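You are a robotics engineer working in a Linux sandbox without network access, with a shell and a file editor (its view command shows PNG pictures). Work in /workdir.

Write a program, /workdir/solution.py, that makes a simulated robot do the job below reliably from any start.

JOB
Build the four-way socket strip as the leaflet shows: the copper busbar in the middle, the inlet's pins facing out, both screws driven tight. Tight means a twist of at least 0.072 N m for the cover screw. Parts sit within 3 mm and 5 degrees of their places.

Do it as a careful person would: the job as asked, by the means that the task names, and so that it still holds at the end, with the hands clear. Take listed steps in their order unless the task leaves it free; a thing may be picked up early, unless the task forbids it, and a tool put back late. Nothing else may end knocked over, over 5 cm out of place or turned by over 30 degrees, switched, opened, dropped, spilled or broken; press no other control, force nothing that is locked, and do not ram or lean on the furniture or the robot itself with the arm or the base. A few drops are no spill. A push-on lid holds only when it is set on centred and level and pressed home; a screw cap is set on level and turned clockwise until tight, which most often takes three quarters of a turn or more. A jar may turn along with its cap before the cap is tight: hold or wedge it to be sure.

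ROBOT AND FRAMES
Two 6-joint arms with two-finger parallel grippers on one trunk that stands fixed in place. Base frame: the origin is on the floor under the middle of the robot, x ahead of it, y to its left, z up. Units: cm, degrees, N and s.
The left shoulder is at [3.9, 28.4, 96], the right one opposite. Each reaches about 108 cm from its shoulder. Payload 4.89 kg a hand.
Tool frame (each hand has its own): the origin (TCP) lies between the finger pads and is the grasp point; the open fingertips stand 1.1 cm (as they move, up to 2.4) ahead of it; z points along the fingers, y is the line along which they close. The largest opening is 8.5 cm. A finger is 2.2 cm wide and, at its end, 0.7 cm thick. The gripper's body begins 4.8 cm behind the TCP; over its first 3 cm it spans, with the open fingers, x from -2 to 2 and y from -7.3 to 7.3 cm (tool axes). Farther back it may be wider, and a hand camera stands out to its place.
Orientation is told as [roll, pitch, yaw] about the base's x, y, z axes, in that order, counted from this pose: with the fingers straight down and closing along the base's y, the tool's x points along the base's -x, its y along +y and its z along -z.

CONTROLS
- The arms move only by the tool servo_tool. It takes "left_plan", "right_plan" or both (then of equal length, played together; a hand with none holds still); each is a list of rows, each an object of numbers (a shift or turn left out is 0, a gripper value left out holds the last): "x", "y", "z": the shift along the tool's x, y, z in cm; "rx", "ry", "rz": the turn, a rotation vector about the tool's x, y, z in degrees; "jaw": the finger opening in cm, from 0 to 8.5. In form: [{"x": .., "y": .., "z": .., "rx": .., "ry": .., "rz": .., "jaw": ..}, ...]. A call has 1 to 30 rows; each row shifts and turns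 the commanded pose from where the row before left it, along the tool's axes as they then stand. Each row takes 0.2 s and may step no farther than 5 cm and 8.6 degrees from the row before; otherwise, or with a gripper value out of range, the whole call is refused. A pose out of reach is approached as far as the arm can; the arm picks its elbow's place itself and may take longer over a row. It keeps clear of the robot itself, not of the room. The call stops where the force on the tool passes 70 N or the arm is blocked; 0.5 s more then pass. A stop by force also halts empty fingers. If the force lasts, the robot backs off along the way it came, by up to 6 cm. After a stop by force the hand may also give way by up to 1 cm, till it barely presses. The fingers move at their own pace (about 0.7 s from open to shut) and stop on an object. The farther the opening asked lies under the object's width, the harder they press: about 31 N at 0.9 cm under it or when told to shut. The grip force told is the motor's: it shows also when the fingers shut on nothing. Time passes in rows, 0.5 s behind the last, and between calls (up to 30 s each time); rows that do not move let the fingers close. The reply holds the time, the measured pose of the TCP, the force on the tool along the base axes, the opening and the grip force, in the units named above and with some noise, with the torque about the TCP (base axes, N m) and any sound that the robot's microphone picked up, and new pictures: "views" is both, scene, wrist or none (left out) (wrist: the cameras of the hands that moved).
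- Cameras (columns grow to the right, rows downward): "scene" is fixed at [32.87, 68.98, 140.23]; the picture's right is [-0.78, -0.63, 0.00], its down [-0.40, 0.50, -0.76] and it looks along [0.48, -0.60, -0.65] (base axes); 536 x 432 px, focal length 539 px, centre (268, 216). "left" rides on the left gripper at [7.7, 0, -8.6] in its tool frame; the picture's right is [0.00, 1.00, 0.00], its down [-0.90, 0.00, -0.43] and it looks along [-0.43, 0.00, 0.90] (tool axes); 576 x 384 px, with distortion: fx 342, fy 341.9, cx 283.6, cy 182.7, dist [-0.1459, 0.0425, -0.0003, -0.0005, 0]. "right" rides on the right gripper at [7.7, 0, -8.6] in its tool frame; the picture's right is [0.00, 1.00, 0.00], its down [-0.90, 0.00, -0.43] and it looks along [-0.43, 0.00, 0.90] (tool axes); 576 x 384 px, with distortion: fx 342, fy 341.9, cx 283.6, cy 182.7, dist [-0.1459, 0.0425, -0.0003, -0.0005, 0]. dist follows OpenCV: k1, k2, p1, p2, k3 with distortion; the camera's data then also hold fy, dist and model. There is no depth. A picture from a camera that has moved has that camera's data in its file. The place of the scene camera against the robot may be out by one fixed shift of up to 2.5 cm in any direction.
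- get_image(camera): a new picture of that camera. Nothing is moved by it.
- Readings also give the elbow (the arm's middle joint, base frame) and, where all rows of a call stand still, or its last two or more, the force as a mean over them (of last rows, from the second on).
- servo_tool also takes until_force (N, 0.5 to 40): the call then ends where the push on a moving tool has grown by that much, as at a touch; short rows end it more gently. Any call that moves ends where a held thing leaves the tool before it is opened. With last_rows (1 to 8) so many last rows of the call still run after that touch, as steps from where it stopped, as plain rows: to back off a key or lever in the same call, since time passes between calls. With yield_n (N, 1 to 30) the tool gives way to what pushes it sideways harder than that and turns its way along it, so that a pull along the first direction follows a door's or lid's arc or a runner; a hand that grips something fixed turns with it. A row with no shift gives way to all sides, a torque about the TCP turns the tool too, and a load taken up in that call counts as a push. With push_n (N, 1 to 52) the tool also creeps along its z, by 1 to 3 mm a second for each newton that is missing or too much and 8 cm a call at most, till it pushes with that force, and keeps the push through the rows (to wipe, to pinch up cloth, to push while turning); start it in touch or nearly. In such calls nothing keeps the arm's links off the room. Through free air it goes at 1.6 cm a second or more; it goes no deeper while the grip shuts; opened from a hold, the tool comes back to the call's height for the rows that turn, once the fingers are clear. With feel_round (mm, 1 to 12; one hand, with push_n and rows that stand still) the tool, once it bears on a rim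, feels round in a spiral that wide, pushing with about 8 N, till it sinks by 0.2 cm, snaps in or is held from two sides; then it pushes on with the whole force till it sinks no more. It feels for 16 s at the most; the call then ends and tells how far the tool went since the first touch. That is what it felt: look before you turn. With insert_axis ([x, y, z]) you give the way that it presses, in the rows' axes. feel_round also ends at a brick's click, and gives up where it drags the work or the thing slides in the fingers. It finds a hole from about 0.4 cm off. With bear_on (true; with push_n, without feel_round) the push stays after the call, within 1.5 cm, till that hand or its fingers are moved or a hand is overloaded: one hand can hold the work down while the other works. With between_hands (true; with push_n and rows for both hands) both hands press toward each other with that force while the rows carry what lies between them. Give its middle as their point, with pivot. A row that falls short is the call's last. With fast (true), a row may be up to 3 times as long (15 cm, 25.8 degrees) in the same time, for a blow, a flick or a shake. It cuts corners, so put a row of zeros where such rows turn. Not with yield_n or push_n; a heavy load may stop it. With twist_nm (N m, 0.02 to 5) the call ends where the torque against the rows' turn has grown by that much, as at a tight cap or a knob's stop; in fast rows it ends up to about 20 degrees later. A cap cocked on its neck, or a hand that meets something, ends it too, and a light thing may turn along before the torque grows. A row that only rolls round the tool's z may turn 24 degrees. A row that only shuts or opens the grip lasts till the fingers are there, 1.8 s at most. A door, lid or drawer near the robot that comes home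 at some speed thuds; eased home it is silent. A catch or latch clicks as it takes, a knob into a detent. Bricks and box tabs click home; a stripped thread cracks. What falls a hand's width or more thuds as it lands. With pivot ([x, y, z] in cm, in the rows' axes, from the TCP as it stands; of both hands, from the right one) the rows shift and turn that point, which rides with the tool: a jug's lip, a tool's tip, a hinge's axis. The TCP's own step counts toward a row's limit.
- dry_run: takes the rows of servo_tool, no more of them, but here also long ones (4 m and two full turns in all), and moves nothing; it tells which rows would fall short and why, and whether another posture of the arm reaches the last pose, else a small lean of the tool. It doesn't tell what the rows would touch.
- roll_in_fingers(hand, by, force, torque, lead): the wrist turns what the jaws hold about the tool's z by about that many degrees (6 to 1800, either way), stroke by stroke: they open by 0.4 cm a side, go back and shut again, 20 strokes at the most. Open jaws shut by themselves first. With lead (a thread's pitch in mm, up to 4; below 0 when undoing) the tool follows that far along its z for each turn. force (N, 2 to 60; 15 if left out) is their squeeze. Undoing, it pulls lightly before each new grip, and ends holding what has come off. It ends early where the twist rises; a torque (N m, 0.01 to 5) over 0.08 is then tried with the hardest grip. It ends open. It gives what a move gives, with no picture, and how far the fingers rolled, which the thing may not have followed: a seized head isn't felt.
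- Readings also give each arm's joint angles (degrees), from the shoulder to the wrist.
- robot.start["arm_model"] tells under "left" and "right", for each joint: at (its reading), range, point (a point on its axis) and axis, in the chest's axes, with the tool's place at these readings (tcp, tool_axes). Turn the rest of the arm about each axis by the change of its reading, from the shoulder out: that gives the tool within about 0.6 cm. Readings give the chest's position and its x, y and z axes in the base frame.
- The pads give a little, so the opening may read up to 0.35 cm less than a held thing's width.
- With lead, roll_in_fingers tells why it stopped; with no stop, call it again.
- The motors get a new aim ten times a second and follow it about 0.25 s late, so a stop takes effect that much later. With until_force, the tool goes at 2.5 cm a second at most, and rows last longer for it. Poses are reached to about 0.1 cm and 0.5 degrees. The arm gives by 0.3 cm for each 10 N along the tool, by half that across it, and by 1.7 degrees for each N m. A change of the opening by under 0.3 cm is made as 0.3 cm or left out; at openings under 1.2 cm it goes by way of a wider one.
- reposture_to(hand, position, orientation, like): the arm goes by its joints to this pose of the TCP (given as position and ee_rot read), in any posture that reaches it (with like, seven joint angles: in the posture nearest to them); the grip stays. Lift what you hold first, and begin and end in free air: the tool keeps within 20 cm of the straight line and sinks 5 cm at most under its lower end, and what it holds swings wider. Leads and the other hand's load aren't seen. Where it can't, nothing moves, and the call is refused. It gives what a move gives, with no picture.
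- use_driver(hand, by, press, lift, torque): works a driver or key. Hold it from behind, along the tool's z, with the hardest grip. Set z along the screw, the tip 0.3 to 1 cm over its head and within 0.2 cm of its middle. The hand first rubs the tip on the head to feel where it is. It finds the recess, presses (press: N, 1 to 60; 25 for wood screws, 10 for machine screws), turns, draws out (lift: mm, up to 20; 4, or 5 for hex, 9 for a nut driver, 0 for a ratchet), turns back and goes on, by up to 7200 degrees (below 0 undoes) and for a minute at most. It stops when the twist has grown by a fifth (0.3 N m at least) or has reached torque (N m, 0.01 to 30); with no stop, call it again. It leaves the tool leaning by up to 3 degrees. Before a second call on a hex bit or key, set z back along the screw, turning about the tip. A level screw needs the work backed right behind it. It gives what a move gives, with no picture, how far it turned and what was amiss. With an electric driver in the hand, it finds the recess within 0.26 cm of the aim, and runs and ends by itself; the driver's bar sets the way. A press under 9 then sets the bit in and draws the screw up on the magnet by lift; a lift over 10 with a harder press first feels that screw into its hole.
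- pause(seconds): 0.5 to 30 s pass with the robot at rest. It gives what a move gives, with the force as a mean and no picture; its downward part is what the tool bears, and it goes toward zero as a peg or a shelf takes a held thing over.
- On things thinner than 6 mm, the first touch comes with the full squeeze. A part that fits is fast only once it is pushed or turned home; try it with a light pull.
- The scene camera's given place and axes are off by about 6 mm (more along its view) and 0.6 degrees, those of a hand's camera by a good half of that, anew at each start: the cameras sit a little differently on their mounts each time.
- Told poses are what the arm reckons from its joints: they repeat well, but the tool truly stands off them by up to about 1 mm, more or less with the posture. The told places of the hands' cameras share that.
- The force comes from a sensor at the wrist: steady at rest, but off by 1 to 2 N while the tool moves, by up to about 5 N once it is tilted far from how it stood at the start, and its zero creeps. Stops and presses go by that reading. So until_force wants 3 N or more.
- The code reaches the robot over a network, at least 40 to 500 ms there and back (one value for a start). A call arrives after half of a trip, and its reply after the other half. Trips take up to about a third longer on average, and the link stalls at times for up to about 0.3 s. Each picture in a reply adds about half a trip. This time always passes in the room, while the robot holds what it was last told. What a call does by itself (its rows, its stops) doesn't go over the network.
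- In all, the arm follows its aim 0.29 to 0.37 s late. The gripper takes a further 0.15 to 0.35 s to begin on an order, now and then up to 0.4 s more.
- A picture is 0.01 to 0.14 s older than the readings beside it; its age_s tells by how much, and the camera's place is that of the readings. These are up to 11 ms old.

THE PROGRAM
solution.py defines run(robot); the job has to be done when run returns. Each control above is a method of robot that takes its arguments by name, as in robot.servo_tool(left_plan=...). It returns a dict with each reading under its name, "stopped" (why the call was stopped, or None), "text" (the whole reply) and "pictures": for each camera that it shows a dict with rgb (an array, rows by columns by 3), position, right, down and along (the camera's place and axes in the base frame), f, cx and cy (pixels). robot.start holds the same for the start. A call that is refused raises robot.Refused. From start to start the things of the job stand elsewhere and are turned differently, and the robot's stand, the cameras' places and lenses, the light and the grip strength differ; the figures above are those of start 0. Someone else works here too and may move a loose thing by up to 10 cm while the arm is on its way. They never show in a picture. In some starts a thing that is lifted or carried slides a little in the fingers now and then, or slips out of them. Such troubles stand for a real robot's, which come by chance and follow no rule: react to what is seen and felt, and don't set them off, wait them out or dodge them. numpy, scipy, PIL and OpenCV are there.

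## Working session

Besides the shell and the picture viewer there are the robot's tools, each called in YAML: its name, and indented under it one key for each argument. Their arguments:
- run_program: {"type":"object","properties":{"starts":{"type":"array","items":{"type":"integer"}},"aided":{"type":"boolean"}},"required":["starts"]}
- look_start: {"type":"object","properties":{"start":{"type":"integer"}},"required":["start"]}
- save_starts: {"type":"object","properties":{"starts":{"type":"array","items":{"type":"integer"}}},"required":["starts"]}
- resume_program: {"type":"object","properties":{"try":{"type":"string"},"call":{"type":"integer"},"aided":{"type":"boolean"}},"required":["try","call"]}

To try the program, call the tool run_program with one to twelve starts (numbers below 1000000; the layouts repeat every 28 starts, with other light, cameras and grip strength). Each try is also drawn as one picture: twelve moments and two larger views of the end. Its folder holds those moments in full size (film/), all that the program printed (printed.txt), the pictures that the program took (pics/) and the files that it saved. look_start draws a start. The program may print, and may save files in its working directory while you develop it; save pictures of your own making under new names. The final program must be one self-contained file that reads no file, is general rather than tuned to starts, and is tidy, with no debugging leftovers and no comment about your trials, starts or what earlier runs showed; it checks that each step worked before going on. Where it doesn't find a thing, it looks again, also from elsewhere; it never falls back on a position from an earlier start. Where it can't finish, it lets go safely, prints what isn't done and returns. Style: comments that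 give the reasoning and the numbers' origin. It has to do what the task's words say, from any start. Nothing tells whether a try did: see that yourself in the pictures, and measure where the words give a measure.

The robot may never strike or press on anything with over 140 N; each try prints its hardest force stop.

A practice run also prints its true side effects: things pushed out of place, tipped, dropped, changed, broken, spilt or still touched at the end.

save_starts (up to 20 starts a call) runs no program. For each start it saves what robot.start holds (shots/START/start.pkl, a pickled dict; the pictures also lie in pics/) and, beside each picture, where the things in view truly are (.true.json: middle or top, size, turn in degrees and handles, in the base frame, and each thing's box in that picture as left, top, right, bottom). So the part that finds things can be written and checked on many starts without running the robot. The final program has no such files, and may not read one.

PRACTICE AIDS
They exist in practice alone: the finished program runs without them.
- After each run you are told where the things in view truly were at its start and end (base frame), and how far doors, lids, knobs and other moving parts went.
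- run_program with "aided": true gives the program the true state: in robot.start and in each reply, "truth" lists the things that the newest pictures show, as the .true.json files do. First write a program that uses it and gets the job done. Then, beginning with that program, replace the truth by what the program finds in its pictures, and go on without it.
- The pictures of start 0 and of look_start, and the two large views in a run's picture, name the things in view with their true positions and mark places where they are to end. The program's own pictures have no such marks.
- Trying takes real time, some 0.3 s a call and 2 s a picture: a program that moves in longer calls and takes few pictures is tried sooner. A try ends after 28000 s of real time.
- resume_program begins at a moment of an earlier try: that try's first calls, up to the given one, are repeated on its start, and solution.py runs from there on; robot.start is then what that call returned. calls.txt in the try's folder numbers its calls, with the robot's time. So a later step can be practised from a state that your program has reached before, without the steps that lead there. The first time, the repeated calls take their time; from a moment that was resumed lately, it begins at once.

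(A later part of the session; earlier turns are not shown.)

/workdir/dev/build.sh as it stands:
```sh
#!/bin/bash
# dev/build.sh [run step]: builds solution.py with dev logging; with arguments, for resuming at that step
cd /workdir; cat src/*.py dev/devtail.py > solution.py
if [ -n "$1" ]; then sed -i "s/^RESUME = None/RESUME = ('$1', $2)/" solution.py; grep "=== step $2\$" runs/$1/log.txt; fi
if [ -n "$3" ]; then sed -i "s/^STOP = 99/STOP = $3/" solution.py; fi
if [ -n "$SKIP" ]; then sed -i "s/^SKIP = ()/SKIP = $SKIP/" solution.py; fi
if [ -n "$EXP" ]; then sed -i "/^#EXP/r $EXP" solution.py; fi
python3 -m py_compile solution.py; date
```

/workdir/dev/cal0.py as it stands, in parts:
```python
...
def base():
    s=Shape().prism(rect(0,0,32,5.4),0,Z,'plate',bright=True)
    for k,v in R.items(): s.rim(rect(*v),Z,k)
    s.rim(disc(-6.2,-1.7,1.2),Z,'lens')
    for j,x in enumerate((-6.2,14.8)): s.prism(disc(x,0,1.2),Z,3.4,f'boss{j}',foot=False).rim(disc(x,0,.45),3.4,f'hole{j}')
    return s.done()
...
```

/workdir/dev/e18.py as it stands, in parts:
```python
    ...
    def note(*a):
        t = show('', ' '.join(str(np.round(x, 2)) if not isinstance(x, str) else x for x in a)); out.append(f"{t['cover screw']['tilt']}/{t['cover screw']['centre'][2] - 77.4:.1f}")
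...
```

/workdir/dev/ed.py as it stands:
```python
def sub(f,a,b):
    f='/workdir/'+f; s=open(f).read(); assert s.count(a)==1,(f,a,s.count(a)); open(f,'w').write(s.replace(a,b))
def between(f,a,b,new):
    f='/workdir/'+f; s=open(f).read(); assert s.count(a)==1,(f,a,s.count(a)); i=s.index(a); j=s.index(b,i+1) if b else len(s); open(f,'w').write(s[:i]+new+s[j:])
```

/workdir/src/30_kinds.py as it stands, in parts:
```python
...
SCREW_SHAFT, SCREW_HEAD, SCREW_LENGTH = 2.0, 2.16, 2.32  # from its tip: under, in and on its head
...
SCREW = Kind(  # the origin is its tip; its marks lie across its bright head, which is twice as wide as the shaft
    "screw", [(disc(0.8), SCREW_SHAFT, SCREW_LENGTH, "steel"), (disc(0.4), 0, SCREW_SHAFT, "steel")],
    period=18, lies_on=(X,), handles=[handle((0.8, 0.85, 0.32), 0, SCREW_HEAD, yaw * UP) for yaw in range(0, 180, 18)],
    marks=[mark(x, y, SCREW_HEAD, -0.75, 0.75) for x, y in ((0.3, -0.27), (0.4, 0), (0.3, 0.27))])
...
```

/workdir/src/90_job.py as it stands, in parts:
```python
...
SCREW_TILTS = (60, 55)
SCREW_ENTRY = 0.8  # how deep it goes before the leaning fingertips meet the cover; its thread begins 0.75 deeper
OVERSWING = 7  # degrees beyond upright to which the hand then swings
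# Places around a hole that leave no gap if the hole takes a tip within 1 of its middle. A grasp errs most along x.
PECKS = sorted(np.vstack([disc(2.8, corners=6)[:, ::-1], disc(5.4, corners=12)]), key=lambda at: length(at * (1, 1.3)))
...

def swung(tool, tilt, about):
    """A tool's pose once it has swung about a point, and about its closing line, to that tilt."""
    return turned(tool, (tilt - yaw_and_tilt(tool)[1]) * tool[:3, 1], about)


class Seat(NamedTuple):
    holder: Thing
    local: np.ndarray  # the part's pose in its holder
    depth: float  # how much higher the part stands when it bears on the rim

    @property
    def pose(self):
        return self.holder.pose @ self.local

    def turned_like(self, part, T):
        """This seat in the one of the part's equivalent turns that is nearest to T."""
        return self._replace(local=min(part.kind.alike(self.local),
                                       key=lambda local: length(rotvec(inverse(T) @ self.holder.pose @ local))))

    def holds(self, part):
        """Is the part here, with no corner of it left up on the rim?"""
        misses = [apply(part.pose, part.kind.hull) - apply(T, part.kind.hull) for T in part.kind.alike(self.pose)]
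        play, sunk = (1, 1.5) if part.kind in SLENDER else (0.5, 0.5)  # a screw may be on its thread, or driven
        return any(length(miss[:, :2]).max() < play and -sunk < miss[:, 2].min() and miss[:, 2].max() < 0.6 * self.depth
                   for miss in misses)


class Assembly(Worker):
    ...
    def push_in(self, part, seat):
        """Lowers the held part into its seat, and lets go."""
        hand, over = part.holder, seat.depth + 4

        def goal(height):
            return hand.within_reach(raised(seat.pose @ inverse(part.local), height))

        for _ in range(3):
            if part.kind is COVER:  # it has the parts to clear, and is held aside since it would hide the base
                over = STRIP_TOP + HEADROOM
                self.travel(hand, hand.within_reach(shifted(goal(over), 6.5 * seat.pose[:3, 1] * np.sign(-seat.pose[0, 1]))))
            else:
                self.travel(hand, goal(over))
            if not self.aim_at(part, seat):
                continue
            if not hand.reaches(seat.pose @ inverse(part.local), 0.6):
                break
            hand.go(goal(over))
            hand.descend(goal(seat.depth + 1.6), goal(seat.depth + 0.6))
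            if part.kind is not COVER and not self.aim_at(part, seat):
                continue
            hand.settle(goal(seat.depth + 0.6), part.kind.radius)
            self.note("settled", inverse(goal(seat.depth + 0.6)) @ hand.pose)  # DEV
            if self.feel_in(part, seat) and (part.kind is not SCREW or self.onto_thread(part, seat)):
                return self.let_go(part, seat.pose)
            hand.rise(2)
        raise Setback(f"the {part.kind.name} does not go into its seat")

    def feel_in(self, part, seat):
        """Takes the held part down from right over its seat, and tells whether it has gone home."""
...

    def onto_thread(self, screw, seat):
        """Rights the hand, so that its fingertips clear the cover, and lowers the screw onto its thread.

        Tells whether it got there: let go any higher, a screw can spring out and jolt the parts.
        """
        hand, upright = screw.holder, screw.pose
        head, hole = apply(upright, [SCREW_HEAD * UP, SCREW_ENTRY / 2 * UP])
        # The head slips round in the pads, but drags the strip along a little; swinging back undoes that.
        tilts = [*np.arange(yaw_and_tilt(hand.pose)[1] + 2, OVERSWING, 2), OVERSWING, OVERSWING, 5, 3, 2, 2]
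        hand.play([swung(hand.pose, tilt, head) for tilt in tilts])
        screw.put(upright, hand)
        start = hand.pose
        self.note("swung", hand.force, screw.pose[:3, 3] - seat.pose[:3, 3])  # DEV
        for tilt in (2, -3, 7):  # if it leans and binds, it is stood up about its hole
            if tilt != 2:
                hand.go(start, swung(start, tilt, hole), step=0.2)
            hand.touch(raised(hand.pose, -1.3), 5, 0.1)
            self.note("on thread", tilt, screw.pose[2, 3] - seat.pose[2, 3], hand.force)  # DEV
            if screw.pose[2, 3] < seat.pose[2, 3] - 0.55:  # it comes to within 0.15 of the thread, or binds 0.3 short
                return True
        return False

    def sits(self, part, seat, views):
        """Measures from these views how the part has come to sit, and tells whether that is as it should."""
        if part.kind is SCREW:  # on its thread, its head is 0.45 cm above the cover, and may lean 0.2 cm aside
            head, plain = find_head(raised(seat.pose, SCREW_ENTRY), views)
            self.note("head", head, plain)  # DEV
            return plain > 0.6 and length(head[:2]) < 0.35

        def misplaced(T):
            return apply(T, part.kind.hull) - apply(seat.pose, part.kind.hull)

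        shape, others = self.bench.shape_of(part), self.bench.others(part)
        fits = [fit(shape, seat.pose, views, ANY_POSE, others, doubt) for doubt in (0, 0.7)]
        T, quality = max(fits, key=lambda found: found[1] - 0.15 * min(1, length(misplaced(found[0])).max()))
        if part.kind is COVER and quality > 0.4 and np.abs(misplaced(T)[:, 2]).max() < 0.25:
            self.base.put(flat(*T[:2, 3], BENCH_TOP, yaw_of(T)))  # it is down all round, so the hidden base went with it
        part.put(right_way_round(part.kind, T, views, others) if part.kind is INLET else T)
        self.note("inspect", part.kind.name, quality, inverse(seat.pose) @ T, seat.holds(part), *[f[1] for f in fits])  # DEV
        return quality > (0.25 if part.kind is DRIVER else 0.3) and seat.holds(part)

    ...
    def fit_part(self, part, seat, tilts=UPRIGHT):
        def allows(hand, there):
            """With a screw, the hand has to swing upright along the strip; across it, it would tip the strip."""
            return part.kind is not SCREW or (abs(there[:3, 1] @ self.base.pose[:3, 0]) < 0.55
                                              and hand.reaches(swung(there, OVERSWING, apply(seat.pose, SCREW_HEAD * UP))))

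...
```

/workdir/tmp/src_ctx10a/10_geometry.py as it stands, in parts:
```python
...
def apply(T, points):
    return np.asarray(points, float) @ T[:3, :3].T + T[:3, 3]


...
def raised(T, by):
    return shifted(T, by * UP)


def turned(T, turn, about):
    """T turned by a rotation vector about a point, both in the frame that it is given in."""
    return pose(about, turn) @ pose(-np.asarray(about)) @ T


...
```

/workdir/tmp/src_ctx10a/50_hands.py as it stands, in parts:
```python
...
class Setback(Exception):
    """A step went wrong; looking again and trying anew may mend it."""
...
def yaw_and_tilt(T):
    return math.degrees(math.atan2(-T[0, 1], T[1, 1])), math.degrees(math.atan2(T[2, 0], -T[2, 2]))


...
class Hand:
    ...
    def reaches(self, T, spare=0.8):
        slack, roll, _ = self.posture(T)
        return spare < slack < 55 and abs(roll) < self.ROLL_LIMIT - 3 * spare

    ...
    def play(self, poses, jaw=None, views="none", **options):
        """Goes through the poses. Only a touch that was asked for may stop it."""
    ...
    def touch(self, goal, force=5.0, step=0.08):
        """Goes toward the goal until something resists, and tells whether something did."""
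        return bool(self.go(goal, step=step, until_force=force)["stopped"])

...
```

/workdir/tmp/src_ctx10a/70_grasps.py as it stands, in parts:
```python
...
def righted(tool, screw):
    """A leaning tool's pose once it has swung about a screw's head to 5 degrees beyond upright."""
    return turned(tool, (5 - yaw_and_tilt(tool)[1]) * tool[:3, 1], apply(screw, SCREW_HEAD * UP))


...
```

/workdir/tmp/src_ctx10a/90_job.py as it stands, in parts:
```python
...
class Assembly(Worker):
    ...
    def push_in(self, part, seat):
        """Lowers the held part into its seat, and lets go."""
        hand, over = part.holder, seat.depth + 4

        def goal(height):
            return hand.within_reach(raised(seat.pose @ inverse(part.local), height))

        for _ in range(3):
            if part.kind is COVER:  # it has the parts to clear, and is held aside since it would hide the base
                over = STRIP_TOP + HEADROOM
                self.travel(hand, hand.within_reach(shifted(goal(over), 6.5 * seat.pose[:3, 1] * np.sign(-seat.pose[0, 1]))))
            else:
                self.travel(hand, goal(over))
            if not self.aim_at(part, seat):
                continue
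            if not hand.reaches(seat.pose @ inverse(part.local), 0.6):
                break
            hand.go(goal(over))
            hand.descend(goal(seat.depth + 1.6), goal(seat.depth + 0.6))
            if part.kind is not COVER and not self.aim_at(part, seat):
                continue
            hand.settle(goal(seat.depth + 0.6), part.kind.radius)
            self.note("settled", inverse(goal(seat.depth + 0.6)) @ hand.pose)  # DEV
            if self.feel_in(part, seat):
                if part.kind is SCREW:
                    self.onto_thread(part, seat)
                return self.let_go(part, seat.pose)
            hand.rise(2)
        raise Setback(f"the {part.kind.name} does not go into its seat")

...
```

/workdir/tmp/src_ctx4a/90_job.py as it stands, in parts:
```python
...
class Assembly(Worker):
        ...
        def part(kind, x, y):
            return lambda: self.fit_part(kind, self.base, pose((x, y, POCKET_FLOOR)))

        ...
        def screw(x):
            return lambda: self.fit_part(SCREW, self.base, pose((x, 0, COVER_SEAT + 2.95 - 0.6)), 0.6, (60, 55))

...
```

```bash
cd /workdir && python3 - <<'EOF'
import sys; sys.path.insert(0, 'dev')
from ed import *
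f = 'src/90_job.py'
between(f, "    def onto_thread", "    def sits", '''    def onto_thread(self, screw, seat):
        """Rights the hand, so that its fingertips clear the cover, and lowers the screw onto its thread.

        The head has to slip round in the pads. The screw sinks during the swing, and so presses the
        strip onto the mat instead of dragging it along.
        """
        hand = screw.holder

        def gap():
            return (apply(screw.pose, SCREW_HEAD * UP) - apply(seat.pose, SCREW_HEAD * UP))[2] + THREAD_START

        sink = gap() + 0.15
        hand.play([raised(righted(hand.pose, screw.pose, share), -sink * min(1, 1.25 * share))
                   for share in [*np.linspace(0, 1, 16)[1:], 1]])
        self.note("swung", sink, gap(), hand.force)  # DEV
        hand.touch(raised(hand.pose, -1), 5, 0.1)
        self.note("on thread", gap(), hand.force)  # DEV
        if gap() > 0.25:  # let go that high, it can spring out and jolt the parts
            raise Setback("the screw binds in its hole")

''')
between(f, "def swung(", "class Seat", '''def righted(tool, screw, share=1.0):
    """A leaning tool's pose after that share of a swing to upright, about the head of a screw."""
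    return turned(tool, -share * yaw_and_tilt(tool)[1] * tool[:3, 1], apply(screw, SCREW_HEAD * UP))


''')
between(f, "SCREW_ENTRY = 0.8", "# Places around", '''SCREW_ENTRY = 0.8  # how deep it goes before the leaning fingertips meet the cover
THREAD_START = 0.75  # how much deeper its thread begins
''')
sub(f, '''            if self.feel_in(part, seat) and (part.kind is not SCREW or self.onto_thread(part, seat)):
                return''', '''            if self.feel_in(part, seat):
                if part.kind is SCREW:
                    self.onto_thread(part, seat)
                return''')
sub(f, '''            return part.kind is not SCREW or (abs(there[:3, 1] @ self.base.pose[:3, 0]) < 0.55
                                              and hand.reaches(swung(there, OVERSWING, apply(seat.pose, SCREW_HEAD * UP))))''',
'''            return part.kind is not SCREW or (abs(there[:3, 1] @ self.base.pose[:3, 0]) < 0.55
                                              and hand.reaches(righted(there, seat.pose)))''')
EOF
grep -n "swung(\|OVERSWING\|righted" src/*.py dev/plan1.py; cat src/60_bench.py
```

```text
src/90_job.py:23:def righted(tool, screw, share=1.0):
src/90_job.py:161:        hand.play([raised(righted(hand.pose, screw.pose, share), -sink * min(1, 1.25 * share))
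src/90_job.py:201:                                              and hand.reaches(righted(there, seat.pose)))


# ---------------------------------------------------------------------------------------------
# The bench and what is known to be on it
# ---------------------------------------------------------------------------------------------

BENCH_TOP = 74.0
ROOM = np.array([[40.0, 130.0], [-90.0, 90.0]])  # the part of the floor plan that is mapped
WORK_AREA = np.array([[50.0, 114.0], [-75.0, 65.0]])  # all that the arms reach of the bench
CELL = 0.1
STRAYING = 10  # how far someone else may move a thing
STOCK = ([BASE, COVER, RACK, DRIVER_BLOCK, SCREW_BLOCK, DRIVER, COPPER, BRASS, BRASS] + 4 * [INSERT] + 4 * [SHUTTER]
         + [ROCKER, INLET, CUTOUT, SURGE_BLOCK, LENS, SCREW, SCREW])
LOADED = (BASE, DRIVER_BLOCK)  # things stand loose in these, so they are rather slid than lifted


class Thing:
    """A thing whose pose follows its holder: a hand, another thing or None. It is lost until seen."""

    def __init__(self, kind):
        self.kind, self.holder, self.local, self.lost = kind, None, np.eye(4), True
        self.first_taken_at = None
        self.missed_with = []  # tool poses at which it escaped the jaws

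    def put(self, T, holder=None):
        self.holder, self.local, self.lost = holder, inverse(holder.pose) @ T if holder else T, False

    def lose(self):
        self.put(self.pose)
        self.lost = True

    @property
    def pose(self):
        return self.holder.pose @ self.local if self.holder else self.local

    @property
    def middle(self):
        return apply(self.pose, self.kind.middle)

    @property
    def root(self):
        """The thing at the bottom of the stack that this one is part of."""
        return self.holder.root if isinstance(self.holder, Thing) else self

    def rides_on(self, holder):
        return self.holder is holder or isinstance(self.holder, Thing) and self.holder.rides_on(holder)


def cells_of(points):
    """Index of the map's cells under these points."""
    return tuple(np.clip(np.round((points[..., k] - low) / CELL).astype(int), 0, round((high - low) / CELL) - 1)
                 for k, (low, high) in enumerate(ROOM))


def round_kernel(radius, cell=CELL):
    size = 2 * round(radius / cell) + 1
    return cv2.getStructuringElement(cv2.MORPH_ELLIPSE, (size, size))


def clash(kind, T, other):
    """Would a thing of that kind at T take up the same room as the other one? Pockets don't count."""
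    def inside(a, at_a, b, at_b):
        core = 0.8 * a.points[::5] + 0.2 * a.middle
        return b.contains(apply(inverse(at_b) @ at_a, np.vstack([core, 0.5 * (core + a.middle)]))).mean() > 0.15
    pair = {kind, other.kind}
    if T[2, 3] > BENCH_TOP + 0.2 and (pair & {BASE, RACK, DRIVER_BLOCK, COVER} or pair == {INSERT, SHUTTER}):
        return False
    return inside(kind, T, other.kind, other.pose) or inside(other.kind, other.pose, kind, T)


class Obstacles:
    """The height of everything on the bench, widened by margins."""

    UNDER_JOINT = np.c_[np.vstack([disc(12), disc(6)]), np.full(40, -6)]  # the wrist's joints are 12 cm thick

    def __init__(self, heights):
        self.heights, self.widened = heights, {}

    def clear_of(self, points, margin, gap):
        if margin not in self.widened:
            self.widened[margin] = cv2.dilate(self.heights, round_kernel(margin))
        return (points[:, 2] > self.widened[margin][cells_of(points)] + gap).all()

    def admit(self, hand, T, opening, margin, gap):
        """Is there room for the hand at T, and for its wrist?"""
        return (self.clear_of(apply(T, hand_points(round(opening, 1))), margin, gap)
                and self.clear_of((hand.posture(T)[2][:, None] + self.UNDER_JOINT).reshape(-1, 3), 0.75, 1))


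class Bench:
    def __init__(self):
        self.stock = [Thing(kind) for kind in STOCK]
        self.on_mat = np.ones(np.round(np.ptp(ROOM, axis=1) / CELL).astype(int), bool)
        self.clutter = np.full(self.on_mat.shape, BENCH_TOP - 0.2, np.float32)  # fingertips may graze the mat

    @property
    def things(self):
        return [thing for thing in self.stock if not thing.root.lost]

    @property
    def lost(self):
        return [thing for thing in self.stock if thing.lost]

    def all(self, kind):
        return [thing for thing in self.stock if thing.kind is kind]

    def carried_by(self, holder):
        """The things that move with a hand or a thing, the thing itself included."""
        return [thing for thing in self.stock if thing is holder or thing.rides_on(holder)]

    def others(self, *but):
        """Kind and pose of the things, but for these and what they carry."""
        left_out = [thing for holder in but for thing in self.carried_by(holder)]
        return [(thing.kind, thing.pose) for thing in self.things if thing not in left_out]

    def shape_of(self, thing):
        """A thing's shape together with what stands in it."""
        parts = [(part.kind, inverse(thing.pose) @ part.pose) for part in self.stock
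                 if part.rides_on(thing) and part.kind is not SCREW]
        return assembled(thing.kind, tuple((kind, *np.round([*T[:3, 3], yaw_of(T)], 2)) for kind, T in parts))

    def floor(self, points):
        """The bench's height at these points, and NaN beside it."""
        return np.where(self.on_mat[cells_of(points)], BENCH_TOP, np.nan)

    def map_room(self, views):
        """Maps how far the mat goes, and what stands on it besides the known things (leaflet, bins)."""
        cell = 0.5
        grid = grid_over(ROOM, cell)
        signs = paint_signs(views, np.dstack([grid, np.full(grid.shape[:2], BENCH_TOP)]), [PAINT_NUMBER["mat"]], ())
        mat = cv2.morphologyEx(np.uint8(np.fmax.reduce(signs) > 0.5), cv2.MORPH_OPEN, round_kernel(1, cell))
        outline = cv2.fillConvexPoly(np.zeros_like(mat), cv2.convexHull(cv2.findNonZero(mat)), 1)
        known = cv2.dilate(self.heights(bare=True), round_kernel(1.5))[cells_of(grid)] > BENCH_TOP
        unknown = np.uint8((mat == 0) & ~known & (np.cumsum(outline, axis=0) > 0))
        unknown = cv2.morphologyEx(unknown, cv2.MORPH_OPEN, round_kernel(3, cell))
        # Only a thing's foot shows where it stands. It is taken to rise from there as steeply as
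        # the leaflet does, the tallest of them.
        rise = np.zeros(mat.shape, np.float32)
        for row in range(1, len(rise)):
            rise[row] = unknown[row] * np.minimum(rise[row - 1] + 3 * cell, 28)
        inner = cv2.erode(outline, round_kernel(1, cell), borderValue=0)
        size = self.on_mat.shape[::-1]
        self.on_mat = cv2.resize(inner, size, interpolation=cv2.INTER_NEAREST) > 0
        self.clutter = BENCH_TOP - 0.2 + cv2.resize(rise, size, interpolation=cv2.INTER_NEAREST)

    def heights(self, but=(), bare=False):
        """The map of the known things; unless `bare`, also of the clutter and of where lost things may be."""
        heights = np.zeros_like(self.clutter)
        prisms = [apply(T, corners) for kind, T in self.others(*but) for corners in kind.corners]
        for thing in () if bare else self.lost:
            around = (apply(thing.pose, thing.kind.hull)[:, None, :2] + disc(2 * STRAYING)).reshape(-1, 2)
            prisms.append(np.c_[around, np.full(len(around), BENCH_TOP + 4.5)])
        for corners in sorted(prisms, key=lambda corners: corners[:, 2].max()):
            outline = np.round((corners[:, :2] - ROOM[:, 0])[:, ::-1] * 16 / CELL).astype(np.int32)
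            cv2.fillConvexPoly(heights, cv2.convexHull(outline), float(corners[:, 2].max()), shift=4)
        return heights if bare else np.maximum(heights, self.clutter)

    def obstacles(self, *but):
        return Obstacles(self.heights(but))

    def room_around(self, *but):
        """For each cell, the distance to the nearest thing or to the mat's edge."""
        free = np.uint8(self.on_mat & (self.heights(but) <= BENCH_TOP))
        return cv2.distanceTransform(free, cv2.DIST_L2, 5) * CELL

    def free_places(self, thing, rest, yaws, cost, enough=3.5):
        """For each yaw the most open place for a thing, allowing for `cost` of its outline's points.

        Gives (merit, pose), best first. Room counts up to `enough`; upright fingers can use 3.5 cm.
        """
        grid, room = grid_over(WORK_AREA, 1.0), self.room_around(thing)
        half = np.ptp(apply(rest, thing.kind.hull), axis=0)[:2] / 2
        footprint = np.array([*itertools.product(*(np.linspace(-h, h, 2 + int(h)) for h in half))])
        places = []
        for yaw in yaws:
            points = grid[:, :, None] + footprint @ flat(0, 0, 0, yaw)[:2, :2].T
            free = room[cells_of(points)].min(2)
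            merit = np.where(free > 1.1, np.minimum(free, enough) - cost(points), -np.inf)
            merit -= 0.02 * length(grid - thing.middle[:2])
            if thing.kind in LOADED:
                start = apply(thing.pose, np.c_[footprint, np.zeros(len(footprint))])[:, :2]
                way = [room[cells_of(start + share * (points - start))].min(2) for share in np.arange(0.2, 1, 0.2)]
                merit -= 4 * (np.min(way, axis=0) < 1)
            best = np.unravel_index(np.argmax(merit), merit.shape)
            if np.isfinite(merit[best]):
                places.append((merit[best], flat(*grid[best], BENCH_TOP, yaw) @ rest))
        return sorted(places, key=lambda place: -place[0])

    def review(self, views):
        """Gives up as lost what these views should show plainly but don't."""
        for thing in [thing for thing in self.things if not thing.holder]:
            shape = self.shape_of(thing)
            others = self.others(thing) + [(lost.kind, lost.pose) for lost in self.lost]  # those may be lying on it
            near = [view for view in views
                    if length(view.camera[:3, 3] - thing.middle) < 35 and view.shows(thing.middle[None], others)[0]]
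            if len(near) > 1 and fit(shape, thing.pose, near, ON_BENCH, others, 0.5)[1] < 0.15:
                thing.lose()

    def take_stock(self, views, area=WORK_AREA, least=0.27, fallen=False):
        """Seeks the lost things in these views; `fallen` ones also tipped over or on top of others.

        Large things come first, so that they are no longer mistaken for small ones.
        """
        for kind in dict.fromkeys(thing.kind for thing in self.lost):
            self._accept(kind, self._in_holder(kind, views), 0.25 if kind is DRIVER else 0.45)
            lost = [thing for thing in self.all(kind) if thing.lost]
            if lost:
                shape, others = self.shape_of(lost[0]), self.others()
                fits = search(shape, kind.rests[:None if fallen else 1], views, area, self.floor, others, len(lost) + 5)
                # A freer fit is always a little better, hence the handicap.
                fits += [(quality - 0.08, T) for quality, T in (self._on_others(shape, lost, views, area) if fallen else ())]
                # The leaflet has long white edges and grey drawings, so more is asked of the cover and the base.
                white = PAINT_NUMBER["white"] in shape.paints
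                self._accept(kind, fits, 0.6 if white else 0.45 if kind is BASE else least)

    def _on_others(self, shape, lost, views, area):
        """Fits in any pose: where the lost things were last, and on or against other things."""
        others, tops = self.others(), cv2.dilate(self.heights(bare=True), round_kernel(0.4))
        tops = np.where(cv2.dilate(tops, round_kernel(1.5)) > 0, np.maximum(tops, BENCH_TOP), np.nan)
        fits = search(shape, lost[0].kind.rests, views, area, lambda points: tops[cells_of(points)], others, 3, ANY_POSE)
        for thing, doubt in itertools.product(lost, (0, 0.7)):
            T, quality = fit(shape, thing.pose, views, ANY_POSE, others, doubt)
            fits.append((quality * judge(shape, T, views, others), T))
        return fits

    def is_supported(self, kind, T):
        """Would it neither float nor be sunk in the bench at T?"""
        points = apply(T, kind.points)
        gaps = points[:, 2] - np.maximum(cv2.dilate(self.heights(bare=True), round_kernel(0.4))[cells_of(points)], BENCH_TOP)
        return points[:, 2].min() > BENCH_TOP - 0.3 and gaps.min() < 0.4

    def _accept(self, kind, fits, least):
        """Gives the lost things of that kind the best of these places at which they can be."""
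        # Where the jaws have shut on nothing before, it is likely a look-alike.
        misses = np.array([tool[:2, 3] for thing in self.all(kind) for tool in thing.missed_with]).reshape(-1, 2)
        fits = [(quality - min(0.08 * np.sum(length(misses - T[:2, 3]) < 4), 0.24), T) for quality, T in fits]
        for quality, T in sorted(fits, key=lambda found: -found[0]):
            thing = next((thing for thing in self.all(kind) if thing.lost), None)
            if (thing and quality > least and self.is_supported(kind, T)
                    and not any(clash(kind, T, other) for other in self.things)):
                thing.put(T, self.all(DRIVER_BLOCK)[0] if kind is DRIVER and T[2, 2] > 0.9 else None)
                thing.quality = quality  # DEV

    def _in_holder(self, kind, views):
        """Fits of the screwdriver in its block, or of a busbar in the rack."""
        def tried(shape, T):
            return fit(shape, T, views, ON_BENCH, self.others(), doubt=0.6)[::-1]

        fits = []
        for holder in self.things:
            if kind is DRIVER and holder.kind is DRIVER_BLOCK:
                fits += [tried(DRIVER, holder.pose @ flat(0, 0, BLOCK_FLOOR, yaw)) for yaw in (0, 30)]
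            if kind in (COPPER, BRASS) and holder.kind is RACK:
                for y in RACK_GROOVES:
                    metals = {metal: tried(metal, holder.pose @ pose((0, y, POCKET_FLOOR))) for metal in (COPPER, BRASS)}
                    fits += [metals[kind]] * (metals[kind] is max(metals.values(), key=lambda found: found[0]))
        return fits
```

```bash
cd /workdir && awk '{c=substr($2,2)+0} c>=240 && c<=312' runs/046_start8/log.txt | cut -c1-150; cat dev/plan1.py; sed -n 113,126p src/30_kinds.py
```

```text
706s c240 p43 plan screw right tool[-1.76, 0.0, 3.56] open 2.9 goal[84.5, -13.6, 80.4] yt[143.0, -29.0]
714s c242 p44 confirm screw 0.54 [-0.02 0.08 -0.20 | 4.2 -0.0 -0.4] 0.44 0.54
725s c246 p44 gripped screw 0.87 0.85 [-0.07 -0.01 0.04 | 0.2 0.1 -0.3]
733s c249 p45 held screw 0.76 [-0.00 0.03 -0.01 | 0.0 -0.0 2.3]
733s c249 p45 confirm base 0.68 [-0.17 -0.08 0.00 | -0.0 -0.0 0.3] 0.67 0.68
733s c249 p45 SETBACK the screw does not go into its seat
747s c254 p45 set down 0.29
770s c262 p48 looked for screw 0.42 ('0.51', '[75.59 -14.86 74.15 | -80.0 25.9 81.6]') []
770s c262 p48 plan screw None
770s c262 p48 move screw right tool[-1.92, -0.83, 2.7] open 2.9 goal[69.8, -10.4, 76.5] yt[150.0, 9.0] False
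783s c265 p49 confirm screw 0.51 [0.01 -0.04 -0.04 | 2.0 0.9 -0.6] 0.45 0.51
792s c269 p49 gripped screw 0.87 0.85 [0.03 -0.08 -0.00 | -0.0 0.2 -0.3]
803s c273 p49 set down 0.28
807s c275 p49 plan screw right tool[-1.67, -0.54, 3.56] open 2.9 goal[84.4, -13.4, 80.5] yt[144.0, -29.0]
811s c277 p50 confirm screw 0.48 [0.06 -0.21 -0.05 | -2.1 -0.7 0.2] 0.41 0.48
821s c281 p50 gripped screw 0.87 0.85 [-0.06 0.01 0.05 | 0.1 -0.3 -0.6]
830s c284 p51 held screw 0.81 [0.00 0.02 -0.00 | 0.0 -0.0 2.0]
830s c284 p51 confirm base 0.76 [0.04 0.08 -0.00 | -0.0 0.0 -0.1] 0.75 0.76
830s c284 p51 SETBACK the screw does not go into its seat
844s c289 p51 set down 0.31
866s c297 p54 looked for screw 0.42 ('0.53', '[75.57 -14.94 74.20 | -82.2 52.3 90.8]') []
866s c297 p54 plan screw None
866s c297 p54 move screw right tool[-2.25, 0.0, 2.23] open 1.8 goal[70.3, -10.6, 76.7] yt[-30.0, 25.0] False
872s c299 p55 confirm screw 0.61 [0.00 -0.07 0.02 | -5.1 -0.0 0.5] 0.61 0.59
882s c303 p55 gripped screw 0.87 0.85 [-0.03 0.02 0.08 | 0.1 -0.3 0.0]
893s c307 p55 set down 0.06
898s c309 p55 plan screw right tool[-1.76, 0.0, 3.56] open 2.9 goal[84.4, -13.4, 80.4] yt[144.0, -29.0]
906s c311 p56 confirm screw 0.48 [-0.01 -0.04 -0.07 | -2.1 0.0 0.2] 0.48 0.43
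exec(open('/workdir/dev/off.py').read())
class Rb: start=_st; Refused=KeyError
def world(s):
    w=Assembly(Rb); w.note=lambda *a:None
    for n,T in pickle.load(open(f'/workdir/tmp/found{s}.pkl','rb')): next(t for t in w.bench.all(KN[n]) if t.lost).put(T)
    r=np.load(f'/workdir/tmp/room{s}.npz'); w.bench.on_mat,w.bench.clutter=r['on_mat'],r['clutter']
    w.line=[]; w.driving_hand=w.hands[1]; dr=w.driver; dr.put(dr.pose,w.block); w.travel=lambda *a:None
    def drive(screw,seat):
        hand=w.driving_hand
        if dr.holder is not hand: w.fetch(dr, lambda: plan_grasp(w.bench, [hand], dr, DRIVER.alike(raised(dr.pose, 5)), (0,)),[hand])
    w.drive=drive
    def take(thing,g,lift=True):
        if thing.first_taken_at is None: thing.first_taken_at=thing.pose
        T=thing.pose@g.tool; w.g=g; w.desc=f'{g.hand.name[0]}{yaw_and_tilt(T)[1]:.0f}'
        sk=length(rotvec(inverse(T@g.held)@thing.pose))
        if abs(sk)>3: w.desc+=f's{sk:.0f}'
        w.last=g.hand; g.hand.pose=T; thing.put(T@g.held,g.hand); return True
    def set_down(thing,goal): d=length(goal[:2,3]-thing.pose[:2,3]); thing.put(goal); w.line.append(f'({thing.kind.name[:2]}{thing.kind.name[-1]}:{w.desc}>{d:.0f})')
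    def push_in(part,seat):
        part.put(seat.pose); T=inverse(w.g.held); tip=apply(T,[0,0,tip_reach(w.g.width)])
        if part.kind in (COVER,SCREW) or VERB: w.line.append(f'{part.kind.name[:3]}:{w.desc}'+(f'@{tip[2]:.1f}' if VERB else ''))
    def let_go(thing,goal): w.desc+='S'; set_down(thing,goal)
    w.let_go=let_go
    for h in w.hands: h.go=lambda *a,**k:None
    def attempt(step): step()
    w.take,w.set_down,w.push_in,w.survey,w.attempt=take,set_down,push_in,lambda:None,attempt
    w.look_for=w.free_hands=w.check_parts=lambda *a:None; w.inspect=lambda p,s:p.put(s.pose,s.holder)
    return w
VERB=len(sys.argv)<4
if __name__=='__main__':
  for s in map(int,sys.argv[1:]):
    w=world(s); t=time.time()
    try: w.work()
    except Setback as e: w.line.append('!!'+str(e))
    print(s,f'{time.time()-t:.0f}s',' '.join(w.line),flush=True)
SCREW = Kind(  # the origin is its tip; its marks lie across its bright head, which is twice as wide as the shaft
    "screw", [(disc(0.8), SCREW_SHAFT, SCREW_LENGTH, "steel"), (disc(0.4), 0, SCREW_SHAFT, "steel")],
    period=18, lies_on=(X,), handles=[handle((0.8, 0.85, 0.32), 0, SCREW_HEAD, yaw * UP) for yaw in range(0, 180, 18)],
    marks=[mark(x, y, SCREW_HEAD, -0.75, 0.75) for x, y in ((0.3, -0.27), (0.4, 0), (0.3, 0.27))])
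DRIVER = Kind(  # the origin is its tip
    "screwdriver", [(disc(2.66, corners=6), 9.15, 14.15, "yellow"), (disc(2.06, corners=6), 14.15, 14.7, "yellow"),
                    (disc(1.94), 7.25, 8.35, "black"), (disc(0.54), 0.4, 7.25, "steel")],
    period=60, lies_on=(X,),
    handles=[handle((1.3, 2.22, 5.4), 0, 11.8, yaw * UP) for yaw in (30, 90, 150)]
    + [handle((0.6, 2.56, 5.4), 0, 11.8)])
DRIVER_BLOCK = Kind("screwdriver's block", [(oblong(7, 7), 0, BLOCK_TOP, "wood")], [(disc(0.56), BLOCK_TOP)],
                    period=90)
SCREW_BLOCK = Kind("screw block", [(oblong(9, 5), 0, 1.2, "wood")], [(disc(0.45, x), 1.2) for x in (-2.25, 2.25)])
RACK = Kind("busbar rack", [(oblong(16.5, 10), 0, 1, "wood")], [(oblong(14.3, 0.66, 0, y), 1) for y in RACK_GROOVES])
```

```bash
cd /workdir && SKIP="range(1,17)" dev/build.sh "" "" 20
```

```text
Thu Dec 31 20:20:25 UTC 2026
```

run_program:
  starts: [0,8,10,20,24,26]
  aided: true

```text
start 0: the program ran to its end; ended at 760 s after 244 calls; force stops 0; side effects: none; picture: runs/050_start0/film.png
truly, at the start (base frame, cm): strip base middle [76.9, 6.6, 75.7], turned -95.0 degrees; brass busbar middle [64.5, 37.6, 75.2], turned -92.0 degrees; copper busbar middle [85.8, 28.8, 74.8], turned 176.0 degrees; brass busbar middle [68.1, 37.6, 75.2], turned -92.0 degrees; socket insert middle [80.8, 46.0, 75.1], turned 136.0 degrees; safety shutter middle [67.9, -41.9, 74.5], turned -32.0 degrees; socket insert middle [84.9, 36.0, 75.1], turned 180.0 degrees; safety shutter middle [62.6, 7.9, 74.5], turned -84.0 degrees; socket insert middle [68.8, 16.4, 75.1], turned 10.0 degrees; safety shutter middle [105.0, -25.4, 74.5], turned -93.0 degrees; socket insert middle [94.5, 35.2, 75.1], turned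 -29.0 degrees; safety shutter middle [76.5, -22.0, 74.5], turned -64.0 degrees; power inlet middle [69.5, -35.9, 75.2], turned -32.0 degrees; overload cutout middle [81.6, -24.0, 75.8], turned 178.0 degrees; surge block middle [62.7, -6.9, 75.1], turned 127.0 degrees; rocker unit middle [61.2, -27.6, 75.9], turned -62.0 degrees
truly, at the end (base frame, cm): strip base middle [76.3, -2.8, 75.7], turned -85.0 degrees; brass busbar middle [64.5, 37.6, 75.2], turned -92.0 degrees; copper busbar middle [85.8, 28.8, 74.8], turned 176.0 degrees; brass busbar middle [68.1, 37.6, 75.2], turned -92.0 degrees; socket insert middle [80.8, 46.0, 75.1], turned 136.0 degrees; safety shutter middle [67.9, -41.9, 74.5], turned -32.0 degrees; socket insert middle [84.9, 36.0, 75.1], turned 180.0 degrees; socket insert middle [68.8, 16.4, 75.1], turned 10.0 degrees; safety shutter middle [105.0, -25.4, 74.5], turned -93.0 degrees; socket insert middle [94.5, 35.2, 75.1], turned -29.0 degrees; power inlet middle [69.5, -35.9, 75.2], turned -32.0 degrees; overload cutout middle [81.6, -24.0, 75.8], turned 178.0 degrees; surge block middle [62.7, -6.9, 75.1], turned 127.0 degrees; rocker unit middle [61.2, -27.6, 75.9], turned -62.0 degrees; pilot lens middle [68.6, -17.5, 75.8], turned 27.0 degrees; strip cover middle [76.4, -2.9, 76.2], turned -85.0 degrees
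end 759.9 244 47

start 8: the program ran to its end; ended at 610 s after 198 calls; force stops 0; side effects: none; picture: runs/050_start8/film.png
truly, at the start (base frame, cm): strip base middle [74.2, -0.3, 75.7], turned -54.0 degrees; brass busbar middle [64.8, 30.3, 74.8], turned 72.0 degrees; copper busbar middle [76.6, 49.1, 74.8], turned -158.0 degrees; brass busbar middle [75.6, 33.9, 75.2], turned -88.0 degrees; socket insert middle [101.6, 36.0, 75.1], turned -136.0 degrees; safety shutter middle [66.1, -31.6, 74.5], turned -35.0 degrees; socket insert middle [88.9, 24.8, 75.1], turned 79.0 degrees; safety shutter middle [85.0, -22.8, 74.5], turned 145.0 degrees; socket insert middle [90.0, 43.3, 75.1], turned 109.0 degrees; safety shutter middle [71.0, -43.5, 74.5], turned -31.0 degrees; socket insert middle [76.2, 18.2, 75.1], turned 101.0 degrees; safety shutter middle [65.3, -18.1, 74.5], turned -89.0 degrees; power inlet middle [76.7, -20.7, 75.2], turned 79.0 degrees; overload cutout middle [87.4, -37.3, 75.8], turned -70.0 degrees; surge block middle [77.8, -29.3, 75.1], turned 5.0 degrees; rocker unit middle [70.4, -25.5, 75.9], turned 103.0 degrees
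truly, at the end (base frame, cm): strip base middle [74.3, -0.6, 75.7], turned -54.0 degrees; brass busbar middle [64.8, 30.3, 74.8], turned 72.0 degrees; copper busbar middle [76.6, 49.1, 74.8], turned -158.0 degrees; brass busbar middle [75.6, 33.9, 75.2], turned -88.0 degrees; socket insert middle [101.6, 36.0, 75.1], turned -136.0 degrees; safety shutter middle [66.1, -31.6, 74.5], turned -35.0 degrees; socket insert middle [88.9, 24.8, 75.1], turned 79.0 degrees; safety shutter middle [85.0, -22.8, 74.5], turned 145.0 degrees; socket insert middle [90.0, 43.3, 75.1], turned 109.0 degrees; safety shutter middle [71.0, -43.5, 74.5], turned -31.0 degrees; socket insert middle [76.2, 18.2, 75.1], turned 101.0 degrees; safety shutter middle [65.3, -18.1, 74.5], turned -89.0 degrees; power inlet middle [76.7, -20.7, 75.2], turned 79.0 degrees; overload cutout middle [87.4, -37.3, 75.8], turned -70.0 degrees; surge block middle [77.8, -29.3, 75.1], turned 5.0 degrees; rocker unit middle [70.4, -25.5, 75.9], turned 103.0 degrees
end 610.0 198 49

start 10: the program ran to its end; ended at 583 s after 183 calls; force stops 0; side effects: none; picture: runs/050_start10/film.png
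truly, at the start (base frame, cm): strip base middle [69.9, -11.6, 75.7], turned 89.0 degrees; brass busbar middle [66.2, 16.8, 75.2], turned -105.0 degrees; copper busbar middle [91.2, 22.2, 74.8], turned 91.0 degrees; brass busbar middle [69.7, 15.9, 75.2], turned -105.0 degrees; socket insert middle [83.3, 28.2, 75.1], turned 97.0 degrees; safety shutter middle [82.5, -32.3, 74.5], turned -27.0 degrees; socket insert middle [90.9, 8.5, 75.1], turned -73.0 degrees; safety shutter middle [67.5, -47.4, 74.5], turned -122.0 degrees; socket insert middle [103.9, 26.3, 75.1], turned -66.0 degrees; safety shutter middle [75.0, -48.5, 74.5], turned 172.0 degrees; socket insert middle [83.2, 1.1, 75.1], turned 169.0 degrees; safety shutter middle [67.2, -33.2, 74.5], turned -62.0 degrees; power inlet middle [82.3, -19.0, 75.2], turned 90.0 degrees; overload cutout middle [75.7, -33.2, 75.8], turned 53.0 degrees; surge block middle [86.7, -32.0, 75.1], turned 81.0 degrees; rocker unit middle [82.8, -39.8, 75.9], turned 46.0 degrees
truly, at the end (base frame, cm): strip base middle [69.9, -11.6, 75.7], turned 89.0 degrees; brass busbar middle [66.2, 16.8, 75.2], turned -105.0 degrees; copper busbar middle [91.2, 22.2, 74.8], turned 91.0 degrees; brass busbar middle [69.7, 15.9, 75.2], turned -105.0 degrees; socket insert middle [83.3, 28.2, 75.1], turned 97.0 degrees; safety shutter middle [82.5, -32.3, 74.5], turned -27.0 degrees; socket insert middle [90.9, 8.5, 75.1], turned -73.0 degrees; safety shutter middle [67.5, -47.4, 74.5], turned -122.0 degrees; socket insert middle [103.9, 26.3, 75.1], turned -66.0 degrees; safety shutter middle [75.0, -48.5, 74.5], turned 172.0 degrees; socket insert middle [83.2, 1.1, 75.1], turned 169.0 degrees; safety shutter middle [67.2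, -33.2, 74.5], turned -62.0 degrees; power inlet middle [82.3, -19.0, 75.2], turned 90.0 degrees; overload cutout middle [75.7, -33.2, 75.8], turned 53.0 degrees; surge block middle [86.7, -32.0, 75.1], turned 81.0 degrees; rocker unit middle [82.8, -39.8, 75.9], turned 46.0 degrees
Giving up, since no hand can take the screw where it lies. Not done: setting a screw in, setting a screw in.
end 583.0 183 68

start 20: the program ran to its end; ended at 563 s after 190 calls; force stops 0; side effects: none; picture: runs/050_start20/film.png
truly, at the start (base frame, cm): strip base middle [87.0, 2.8, 75.7], turned 86.0 degrees; brass busbar middle [75.5, 34.3, 75.2], turned -95.0 degrees; copper busbar middle [82.7, 33.7, 75.2], turned -95.0 degrees; brass busbar middle [79.1, 34.0, 75.2], turned -95.0 degrees; socket insert middle [70.9, 8.5, 75.1], turned -155.0 degrees; safety shutter middle [71.6, -34.6, 74.5], turned 175.0 degrees; socket insert middle [106.1, 20.2, 75.1], turned 160.0 degrees; safety shutter middle [77.5, -45.6, 74.5], turned -49.0 degrees; socket insert middle [78.1, 9.4, 75.1], turned -92.0 degrees; safety shutter middle [72.5, -6.7, 74.5], turned -154.0 degrees; socket insert middle [91.9, 42.2, 75.1], turned -177.0 degrees; safety shutter middle [81.3, -31.6, 74.5], turned -61.0 degrees; power inlet middle [76.6, -37.1, 75.2], turned -93.0 degrees; overload cutout middle [71.9, -17.5, 75.8], turned -123.0 degrees; surge block middle [79.0, -6.4, 75.1], turned -3.0 degrees; rocker unit middle [75.7, 2.0, 75.9], turned -79.0 degrees
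truly, at the end (base frame, cm): strip base middle [86.0, -23.5, 75.7], turned 97.0 degrees; brass busbar middle [75.5, 34.3, 75.2], turned -95.0 degrees; copper busbar middle [82.7, 33.7, 75.2], turned -95.0 degrees; brass busbar middle [79.1, 34.0, 75.2], turned -95.0 degrees; socket insert middle [70.9, 8.5, 75.1], turned -155.0 degrees; safety shutter middle [71.6, -34.6, 74.5], turned 175.0 degrees; socket insert middle [106.1, 20.2, 75.1], turned 160.0 degrees; safety shutter middle [77.5, -45.6, 74.5], turned -49.0 degrees; socket insert middle [78.1, 9.4, 75.1], turned -92.0 degrees; safety shutter middle [72.5, -6.7, 74.5], turned -154.0 degrees; socket insert middle [91.9, 42.2, 75.1], turned -177.0 degrees; safety shutter middle [81.3, -31.6, 74.5], turned -61.0 degrees; power inlet middle [76.6, -37.1, 75.2], turned -93.0 degrees; overload cutout middle [71.9, -17.5, 75.8], turned -123.0 degrees; surge block middle [79.0, -6.4, 75.1], turned -3.0 degrees; rocker unit middle [75.7, 2.0, 75.9], turned -79.0 degrees
end 563.1 190 43

start 24: the program ran to its end; ended at 416 s after 142 calls; force stops 0; side effects: none; picture: runs/050_start24/film.png
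truly, at the start (base frame, cm): strip base middle [74.3, 1.5, 75.7], turned -85.0 degrees; brass busbar middle [65.3, 43.6, 74.8], turned 7.0 degrees; copper busbar middle [81.6, 4.6, 74.8], turned 90.0 degrees; brass busbar middle [68.8, 29.0, 75.2], turned -90.0 degrees; socket insert middle [80.8, 41.7, 75.1], turned 159.0 degrees; safety shutter middle [63.8, -39.8, 74.5], turned 52.0 degrees; socket insert middle [102.3, 26.9, 75.1], turned 109.0 degrees; safety shutter middle [60.4, -12.6, 74.5], turned -11.0 degrees; socket insert middle [62.0, 13.5, 75.1], turned -38.0 degrees; safety shutter middle [65.2, -21.8, 74.5], turned -51.0 degrees; socket insert middle [86.8, 23.5, 75.1], turned -32.0 degrees; safety shutter middle [70.1, -30.2, 74.5], turned -92.0 degrees; power inlet middle [96.3, -28.5, 75.2], turned -72.0 degrees; overload cutout middle [71.6, -17.6, 75.8], turned 165.0 degrees; surge block middle [62.8, -5.4, 75.1], turned -6.0 degrees; rocker unit middle [71.6, -35.9, 75.9], turned 139.0 degrees
truly, at the end (base frame, cm): strip base middle [74.3, 1.4, 75.7], turned -85.0 degrees; brass busbar middle [65.3, 43.6, 74.8], turned 7.0 degrees; copper busbar middle [81.6, 4.6, 74.8], turned 90.0 degrees; brass busbar middle [68.8, 29.0, 75.2], turned -90.0 degrees; socket insert middle [80.8, 41.7, 75.1], turned 159.0 degrees; safety shutter middle [63.8, -39.8, 74.5], turned 52.0 degrees; socket insert middle [102.3, 26.9, 75.1], turned 109.0 degrees; safety shutter middle [60.4, -12.6, 74.5], turned -11.0 degrees; socket insert middle [62.0, 13.5, 75.1], turned -38.0 degrees; safety shutter middle [65.2, -21.8, 74.5], turned -51.0 degrees; socket insert middle [86.8, 23.5, 75.1], turned -32.0 degrees; safety shutter middle [70.1, -30.2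, 74.5], turned -92.0 degrees; power inlet middle [96.3, -28.5, 75.2], turned -72.0 degrees; overload cutout middle [71.6, -17.6, 75.8], turned 165.0 degrees; surge block middle [62.8, -5.4, 75.1], turned -6.0 degrees; rocker unit middle [71.6, -35.9, 75.9], turned 139.0 degrees
end 415.7 142 38

start 26: the program ran to its end; ended at 504 s after 176 calls; force stops 0; side effects: none; picture: runs/050_start26/film.png
truly, at the start (base frame, cm): strip base middle [82.6, -6.9, 75.7], turned 87.0 degrees; brass busbar middle [63.3, 28.8, 74.8], turned 87.0 degrees; copper busbar middle [76.4, 22.3, 75.2], turned -87.0 degrees; brass busbar middle [89.0, 17.1, 74.8], turned 173.0 degrees; socket insert middle [89.2, 39.0, 75.1], turned -40.0 degrees; safety shutter middle [70.5, -21.3, 74.5], turned -67.0 degrees; socket insert middle [72.1, -8.0, 75.1], turned 22.0 degrees; safety shutter middle [78.8, -30.4, 74.5], turned -115.0 degrees; socket insert middle [68.7, 40.6, 75.1], turned -137.0 degrees; safety shutter middle [107.0, -30.9, 74.5], turned -67.0 degrees; socket insert middle [93.1, 26.8, 75.1], turned -2.0 degrees; safety shutter middle [65.6, -36.2, 74.5], turned -66.0 degrees; power inlet middle [72.9, -41.1, 75.2], turned -114.0 degrees; overload cutout middle [74.3, -54.0, 75.8], turned 178.0 degrees; surge block middle [66.2, 0.2, 75.1], turned 37.0 degrees; rocker unit middle [74.3, -15.0, 75.9], turned 92.0 degrees
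truly, at the end (base frame, cm): strip base middle [80.0, -10.7, 75.7], turned 98.0 degrees; brass busbar middle [63.3, 28.8, 74.8], turned 87.0 degrees; copper busbar middle [76.4, 22.3, 75.2], turned -87.0 degrees; brass busbar middle [89.0, 17.1, 74.8], turned 173.0 degrees; socket insert middle [89.2, 39.0, 75.1], turned -40.0 degrees; safety shutter middle [70.5, -21.3, 74.5], turned -67.0 degrees; socket insert middle [71.5, -1.7, 75.1], turned 25.0 degrees; safety shutter middle [78.8, -30.4, 74.5], turned -115.0 degrees; socket insert middle [68.7, 40.6, 75.1], turned -137.0 degrees; safety shutter middle [107.0, -30.9, 74.5], turned -67.0 degrees; socket insert middle [93.1, 26.8, 75.1], turned -2.0 degrees; safety shutter middle [65.6, -36.2, 74.5], turned -66.0 degrees; power inlet middle [72.9, -41.1, 75.2], turned -114.0 degrees; overload cutout middle [74.3, -54.0, 75.8], turned 178.0 degrees; surge block middle [66.2, 0.2, 75.1], turned 37.0 degrees; rocker unit middle [74.3, -15.0, 75.9], turned 92.0 degrees
end 504.1 176 40
```

```bash
cd /workdir; for d in runs/050_*; do echo $d; grep -E "swung|on thread|head |SETBACK" $d/log.txt | cut -c1-110 | uniq -f3 | head -14; done; grep "looked for" runs/050_start10/log.txt | head -5 | cut -c1-130
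```

```text
runs/050_start0
350s c102 p28 SETBACK stopped in row 7 (left hand): the held thing left the tool; the commanded pose is now th
465s c141 p35 swung 0.82 0.07 [-0.6, -0.6, 4.5]
466s c142 p35 on thread 0.07 [0.5, -0.3, 1.8]
489s c150 p38 head [-0.0, -0.0, 0.34] 0.72
727s c232 p44 swung 0.79 -0.13 [0.2, 0.4, 1.0]
729s c233 p44 on thread -0.13 [0.0, 0.1, 1.5]
750s c241 p47 head [0.06, 0.06, 0.46] 0.73
runs/050_start10
229s c66 p25 SETBACK no hand can take the screw where it lies
296s c89 p32 SETBACK stopped in row 4 (right hand): the held thing left the tool; the commanded pose is now th
322s c97 p35 SETBACK no hand can take the screw where it lies
runs/050_start20
383s c123 p31 swung 0.83 0.10 [-0.6, -1.5, 4.2]
385s c124 p31 on thread 0.10 [0.6, -0.1, 0.6]
405s c132 p34 head [0.06, -0.0, 0.34] 0.80
532s c178 p40 swung 0.82 0.09 [-1.2, 2.0, 4.7]
534s c179 p40 on thread 0.08 [-0.2, 1.0, 0.9]
554s c187 p43 head [-0.06, 0.06, 0.28] 0.71
runs/050_start24
289s c97 p29 swung 0.72 0.10 [-0.8, 2.4, 5.0]
290s c98 p29 on thread 0.10 [-0.2, 1.6, 1.5]
317s c107 p32 head [0.06, -0.0, 0.22] 0.70
378s c129 p35 swung 0.85 -0.04 [-1.1, 1.4, 3.9]
379s c130 p35 on thread -0.04 [0.5, -0.9, 1.6]
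407s c139 p38 head [-0.0, -0.06, 0.34] 0.67
runs/050_start26
364s c123 p30 swung 0.89 0.16 [1.7, 1.4, 5.7]
365s c124 p30 on thread 0.16 [0.5, 0.0, 0.7]
386s c132 p33 head [-0.06, -0.0, 0.46] 0.78
471s c164 p37 swung 0.75 0.10 [-0.9, 1.3, 3.1]
473s c165 p37 on thread 0.11 [0.5, 0.1, 0.1]
493s c173 p40 head [0.06, -0.18, 0.7] 0.73
runs/050_start8
180s c51 p21 SETBACK stopped in row 6 (left hand): the held thing left the tool; the commanded pose is now the
227s c66 p25 SETBACK stopped in row 7 (left hand): the held thing left the tool; the commanded pose is now the
449s c143 p39 swung 0.93 0.11 [-1.6, -0.2, 7.1]
451s c144 p39 on thread 0.11 [0.2, 0.4, 0.9]
481s c153 p42 head [0.06, -0.0, 0.28] 0.77
577s c186 p46 swung 0.98 0.13 [-1.7, -0.2, 6.3]
579s c187 p46 on thread 0.13 [-0.6, 0.0, 1.5]
601s c195 p49 head [0.18, 0.12, 0.58] 0.78
253s c74 p28 looked for screw 0.42 ('0.61', '[97.90 -7.71 74.20 | -10.4 83.9 11.5]') []
277s c82 p31 looked for screw 0.42 ('0.56', '[97.90 -7.70 74.11 | -4.7 79.6 13.6]') []
322s c97 p35 looked for screw 0.42 ('0.58', '[97.93 -7.69 74.20 | -7.7 84.1 8.5]') []
345s c105 p38 looked for screw 0.42 ('0.47', '[97.94 -7.72 74.20 | -11.4 83.8 12.6]') []
367s c112 p41 looked for screw 0.42 ('0.54', '[98.00 -7.70 74.20 | -8.9 84.0 9.8]') []
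```

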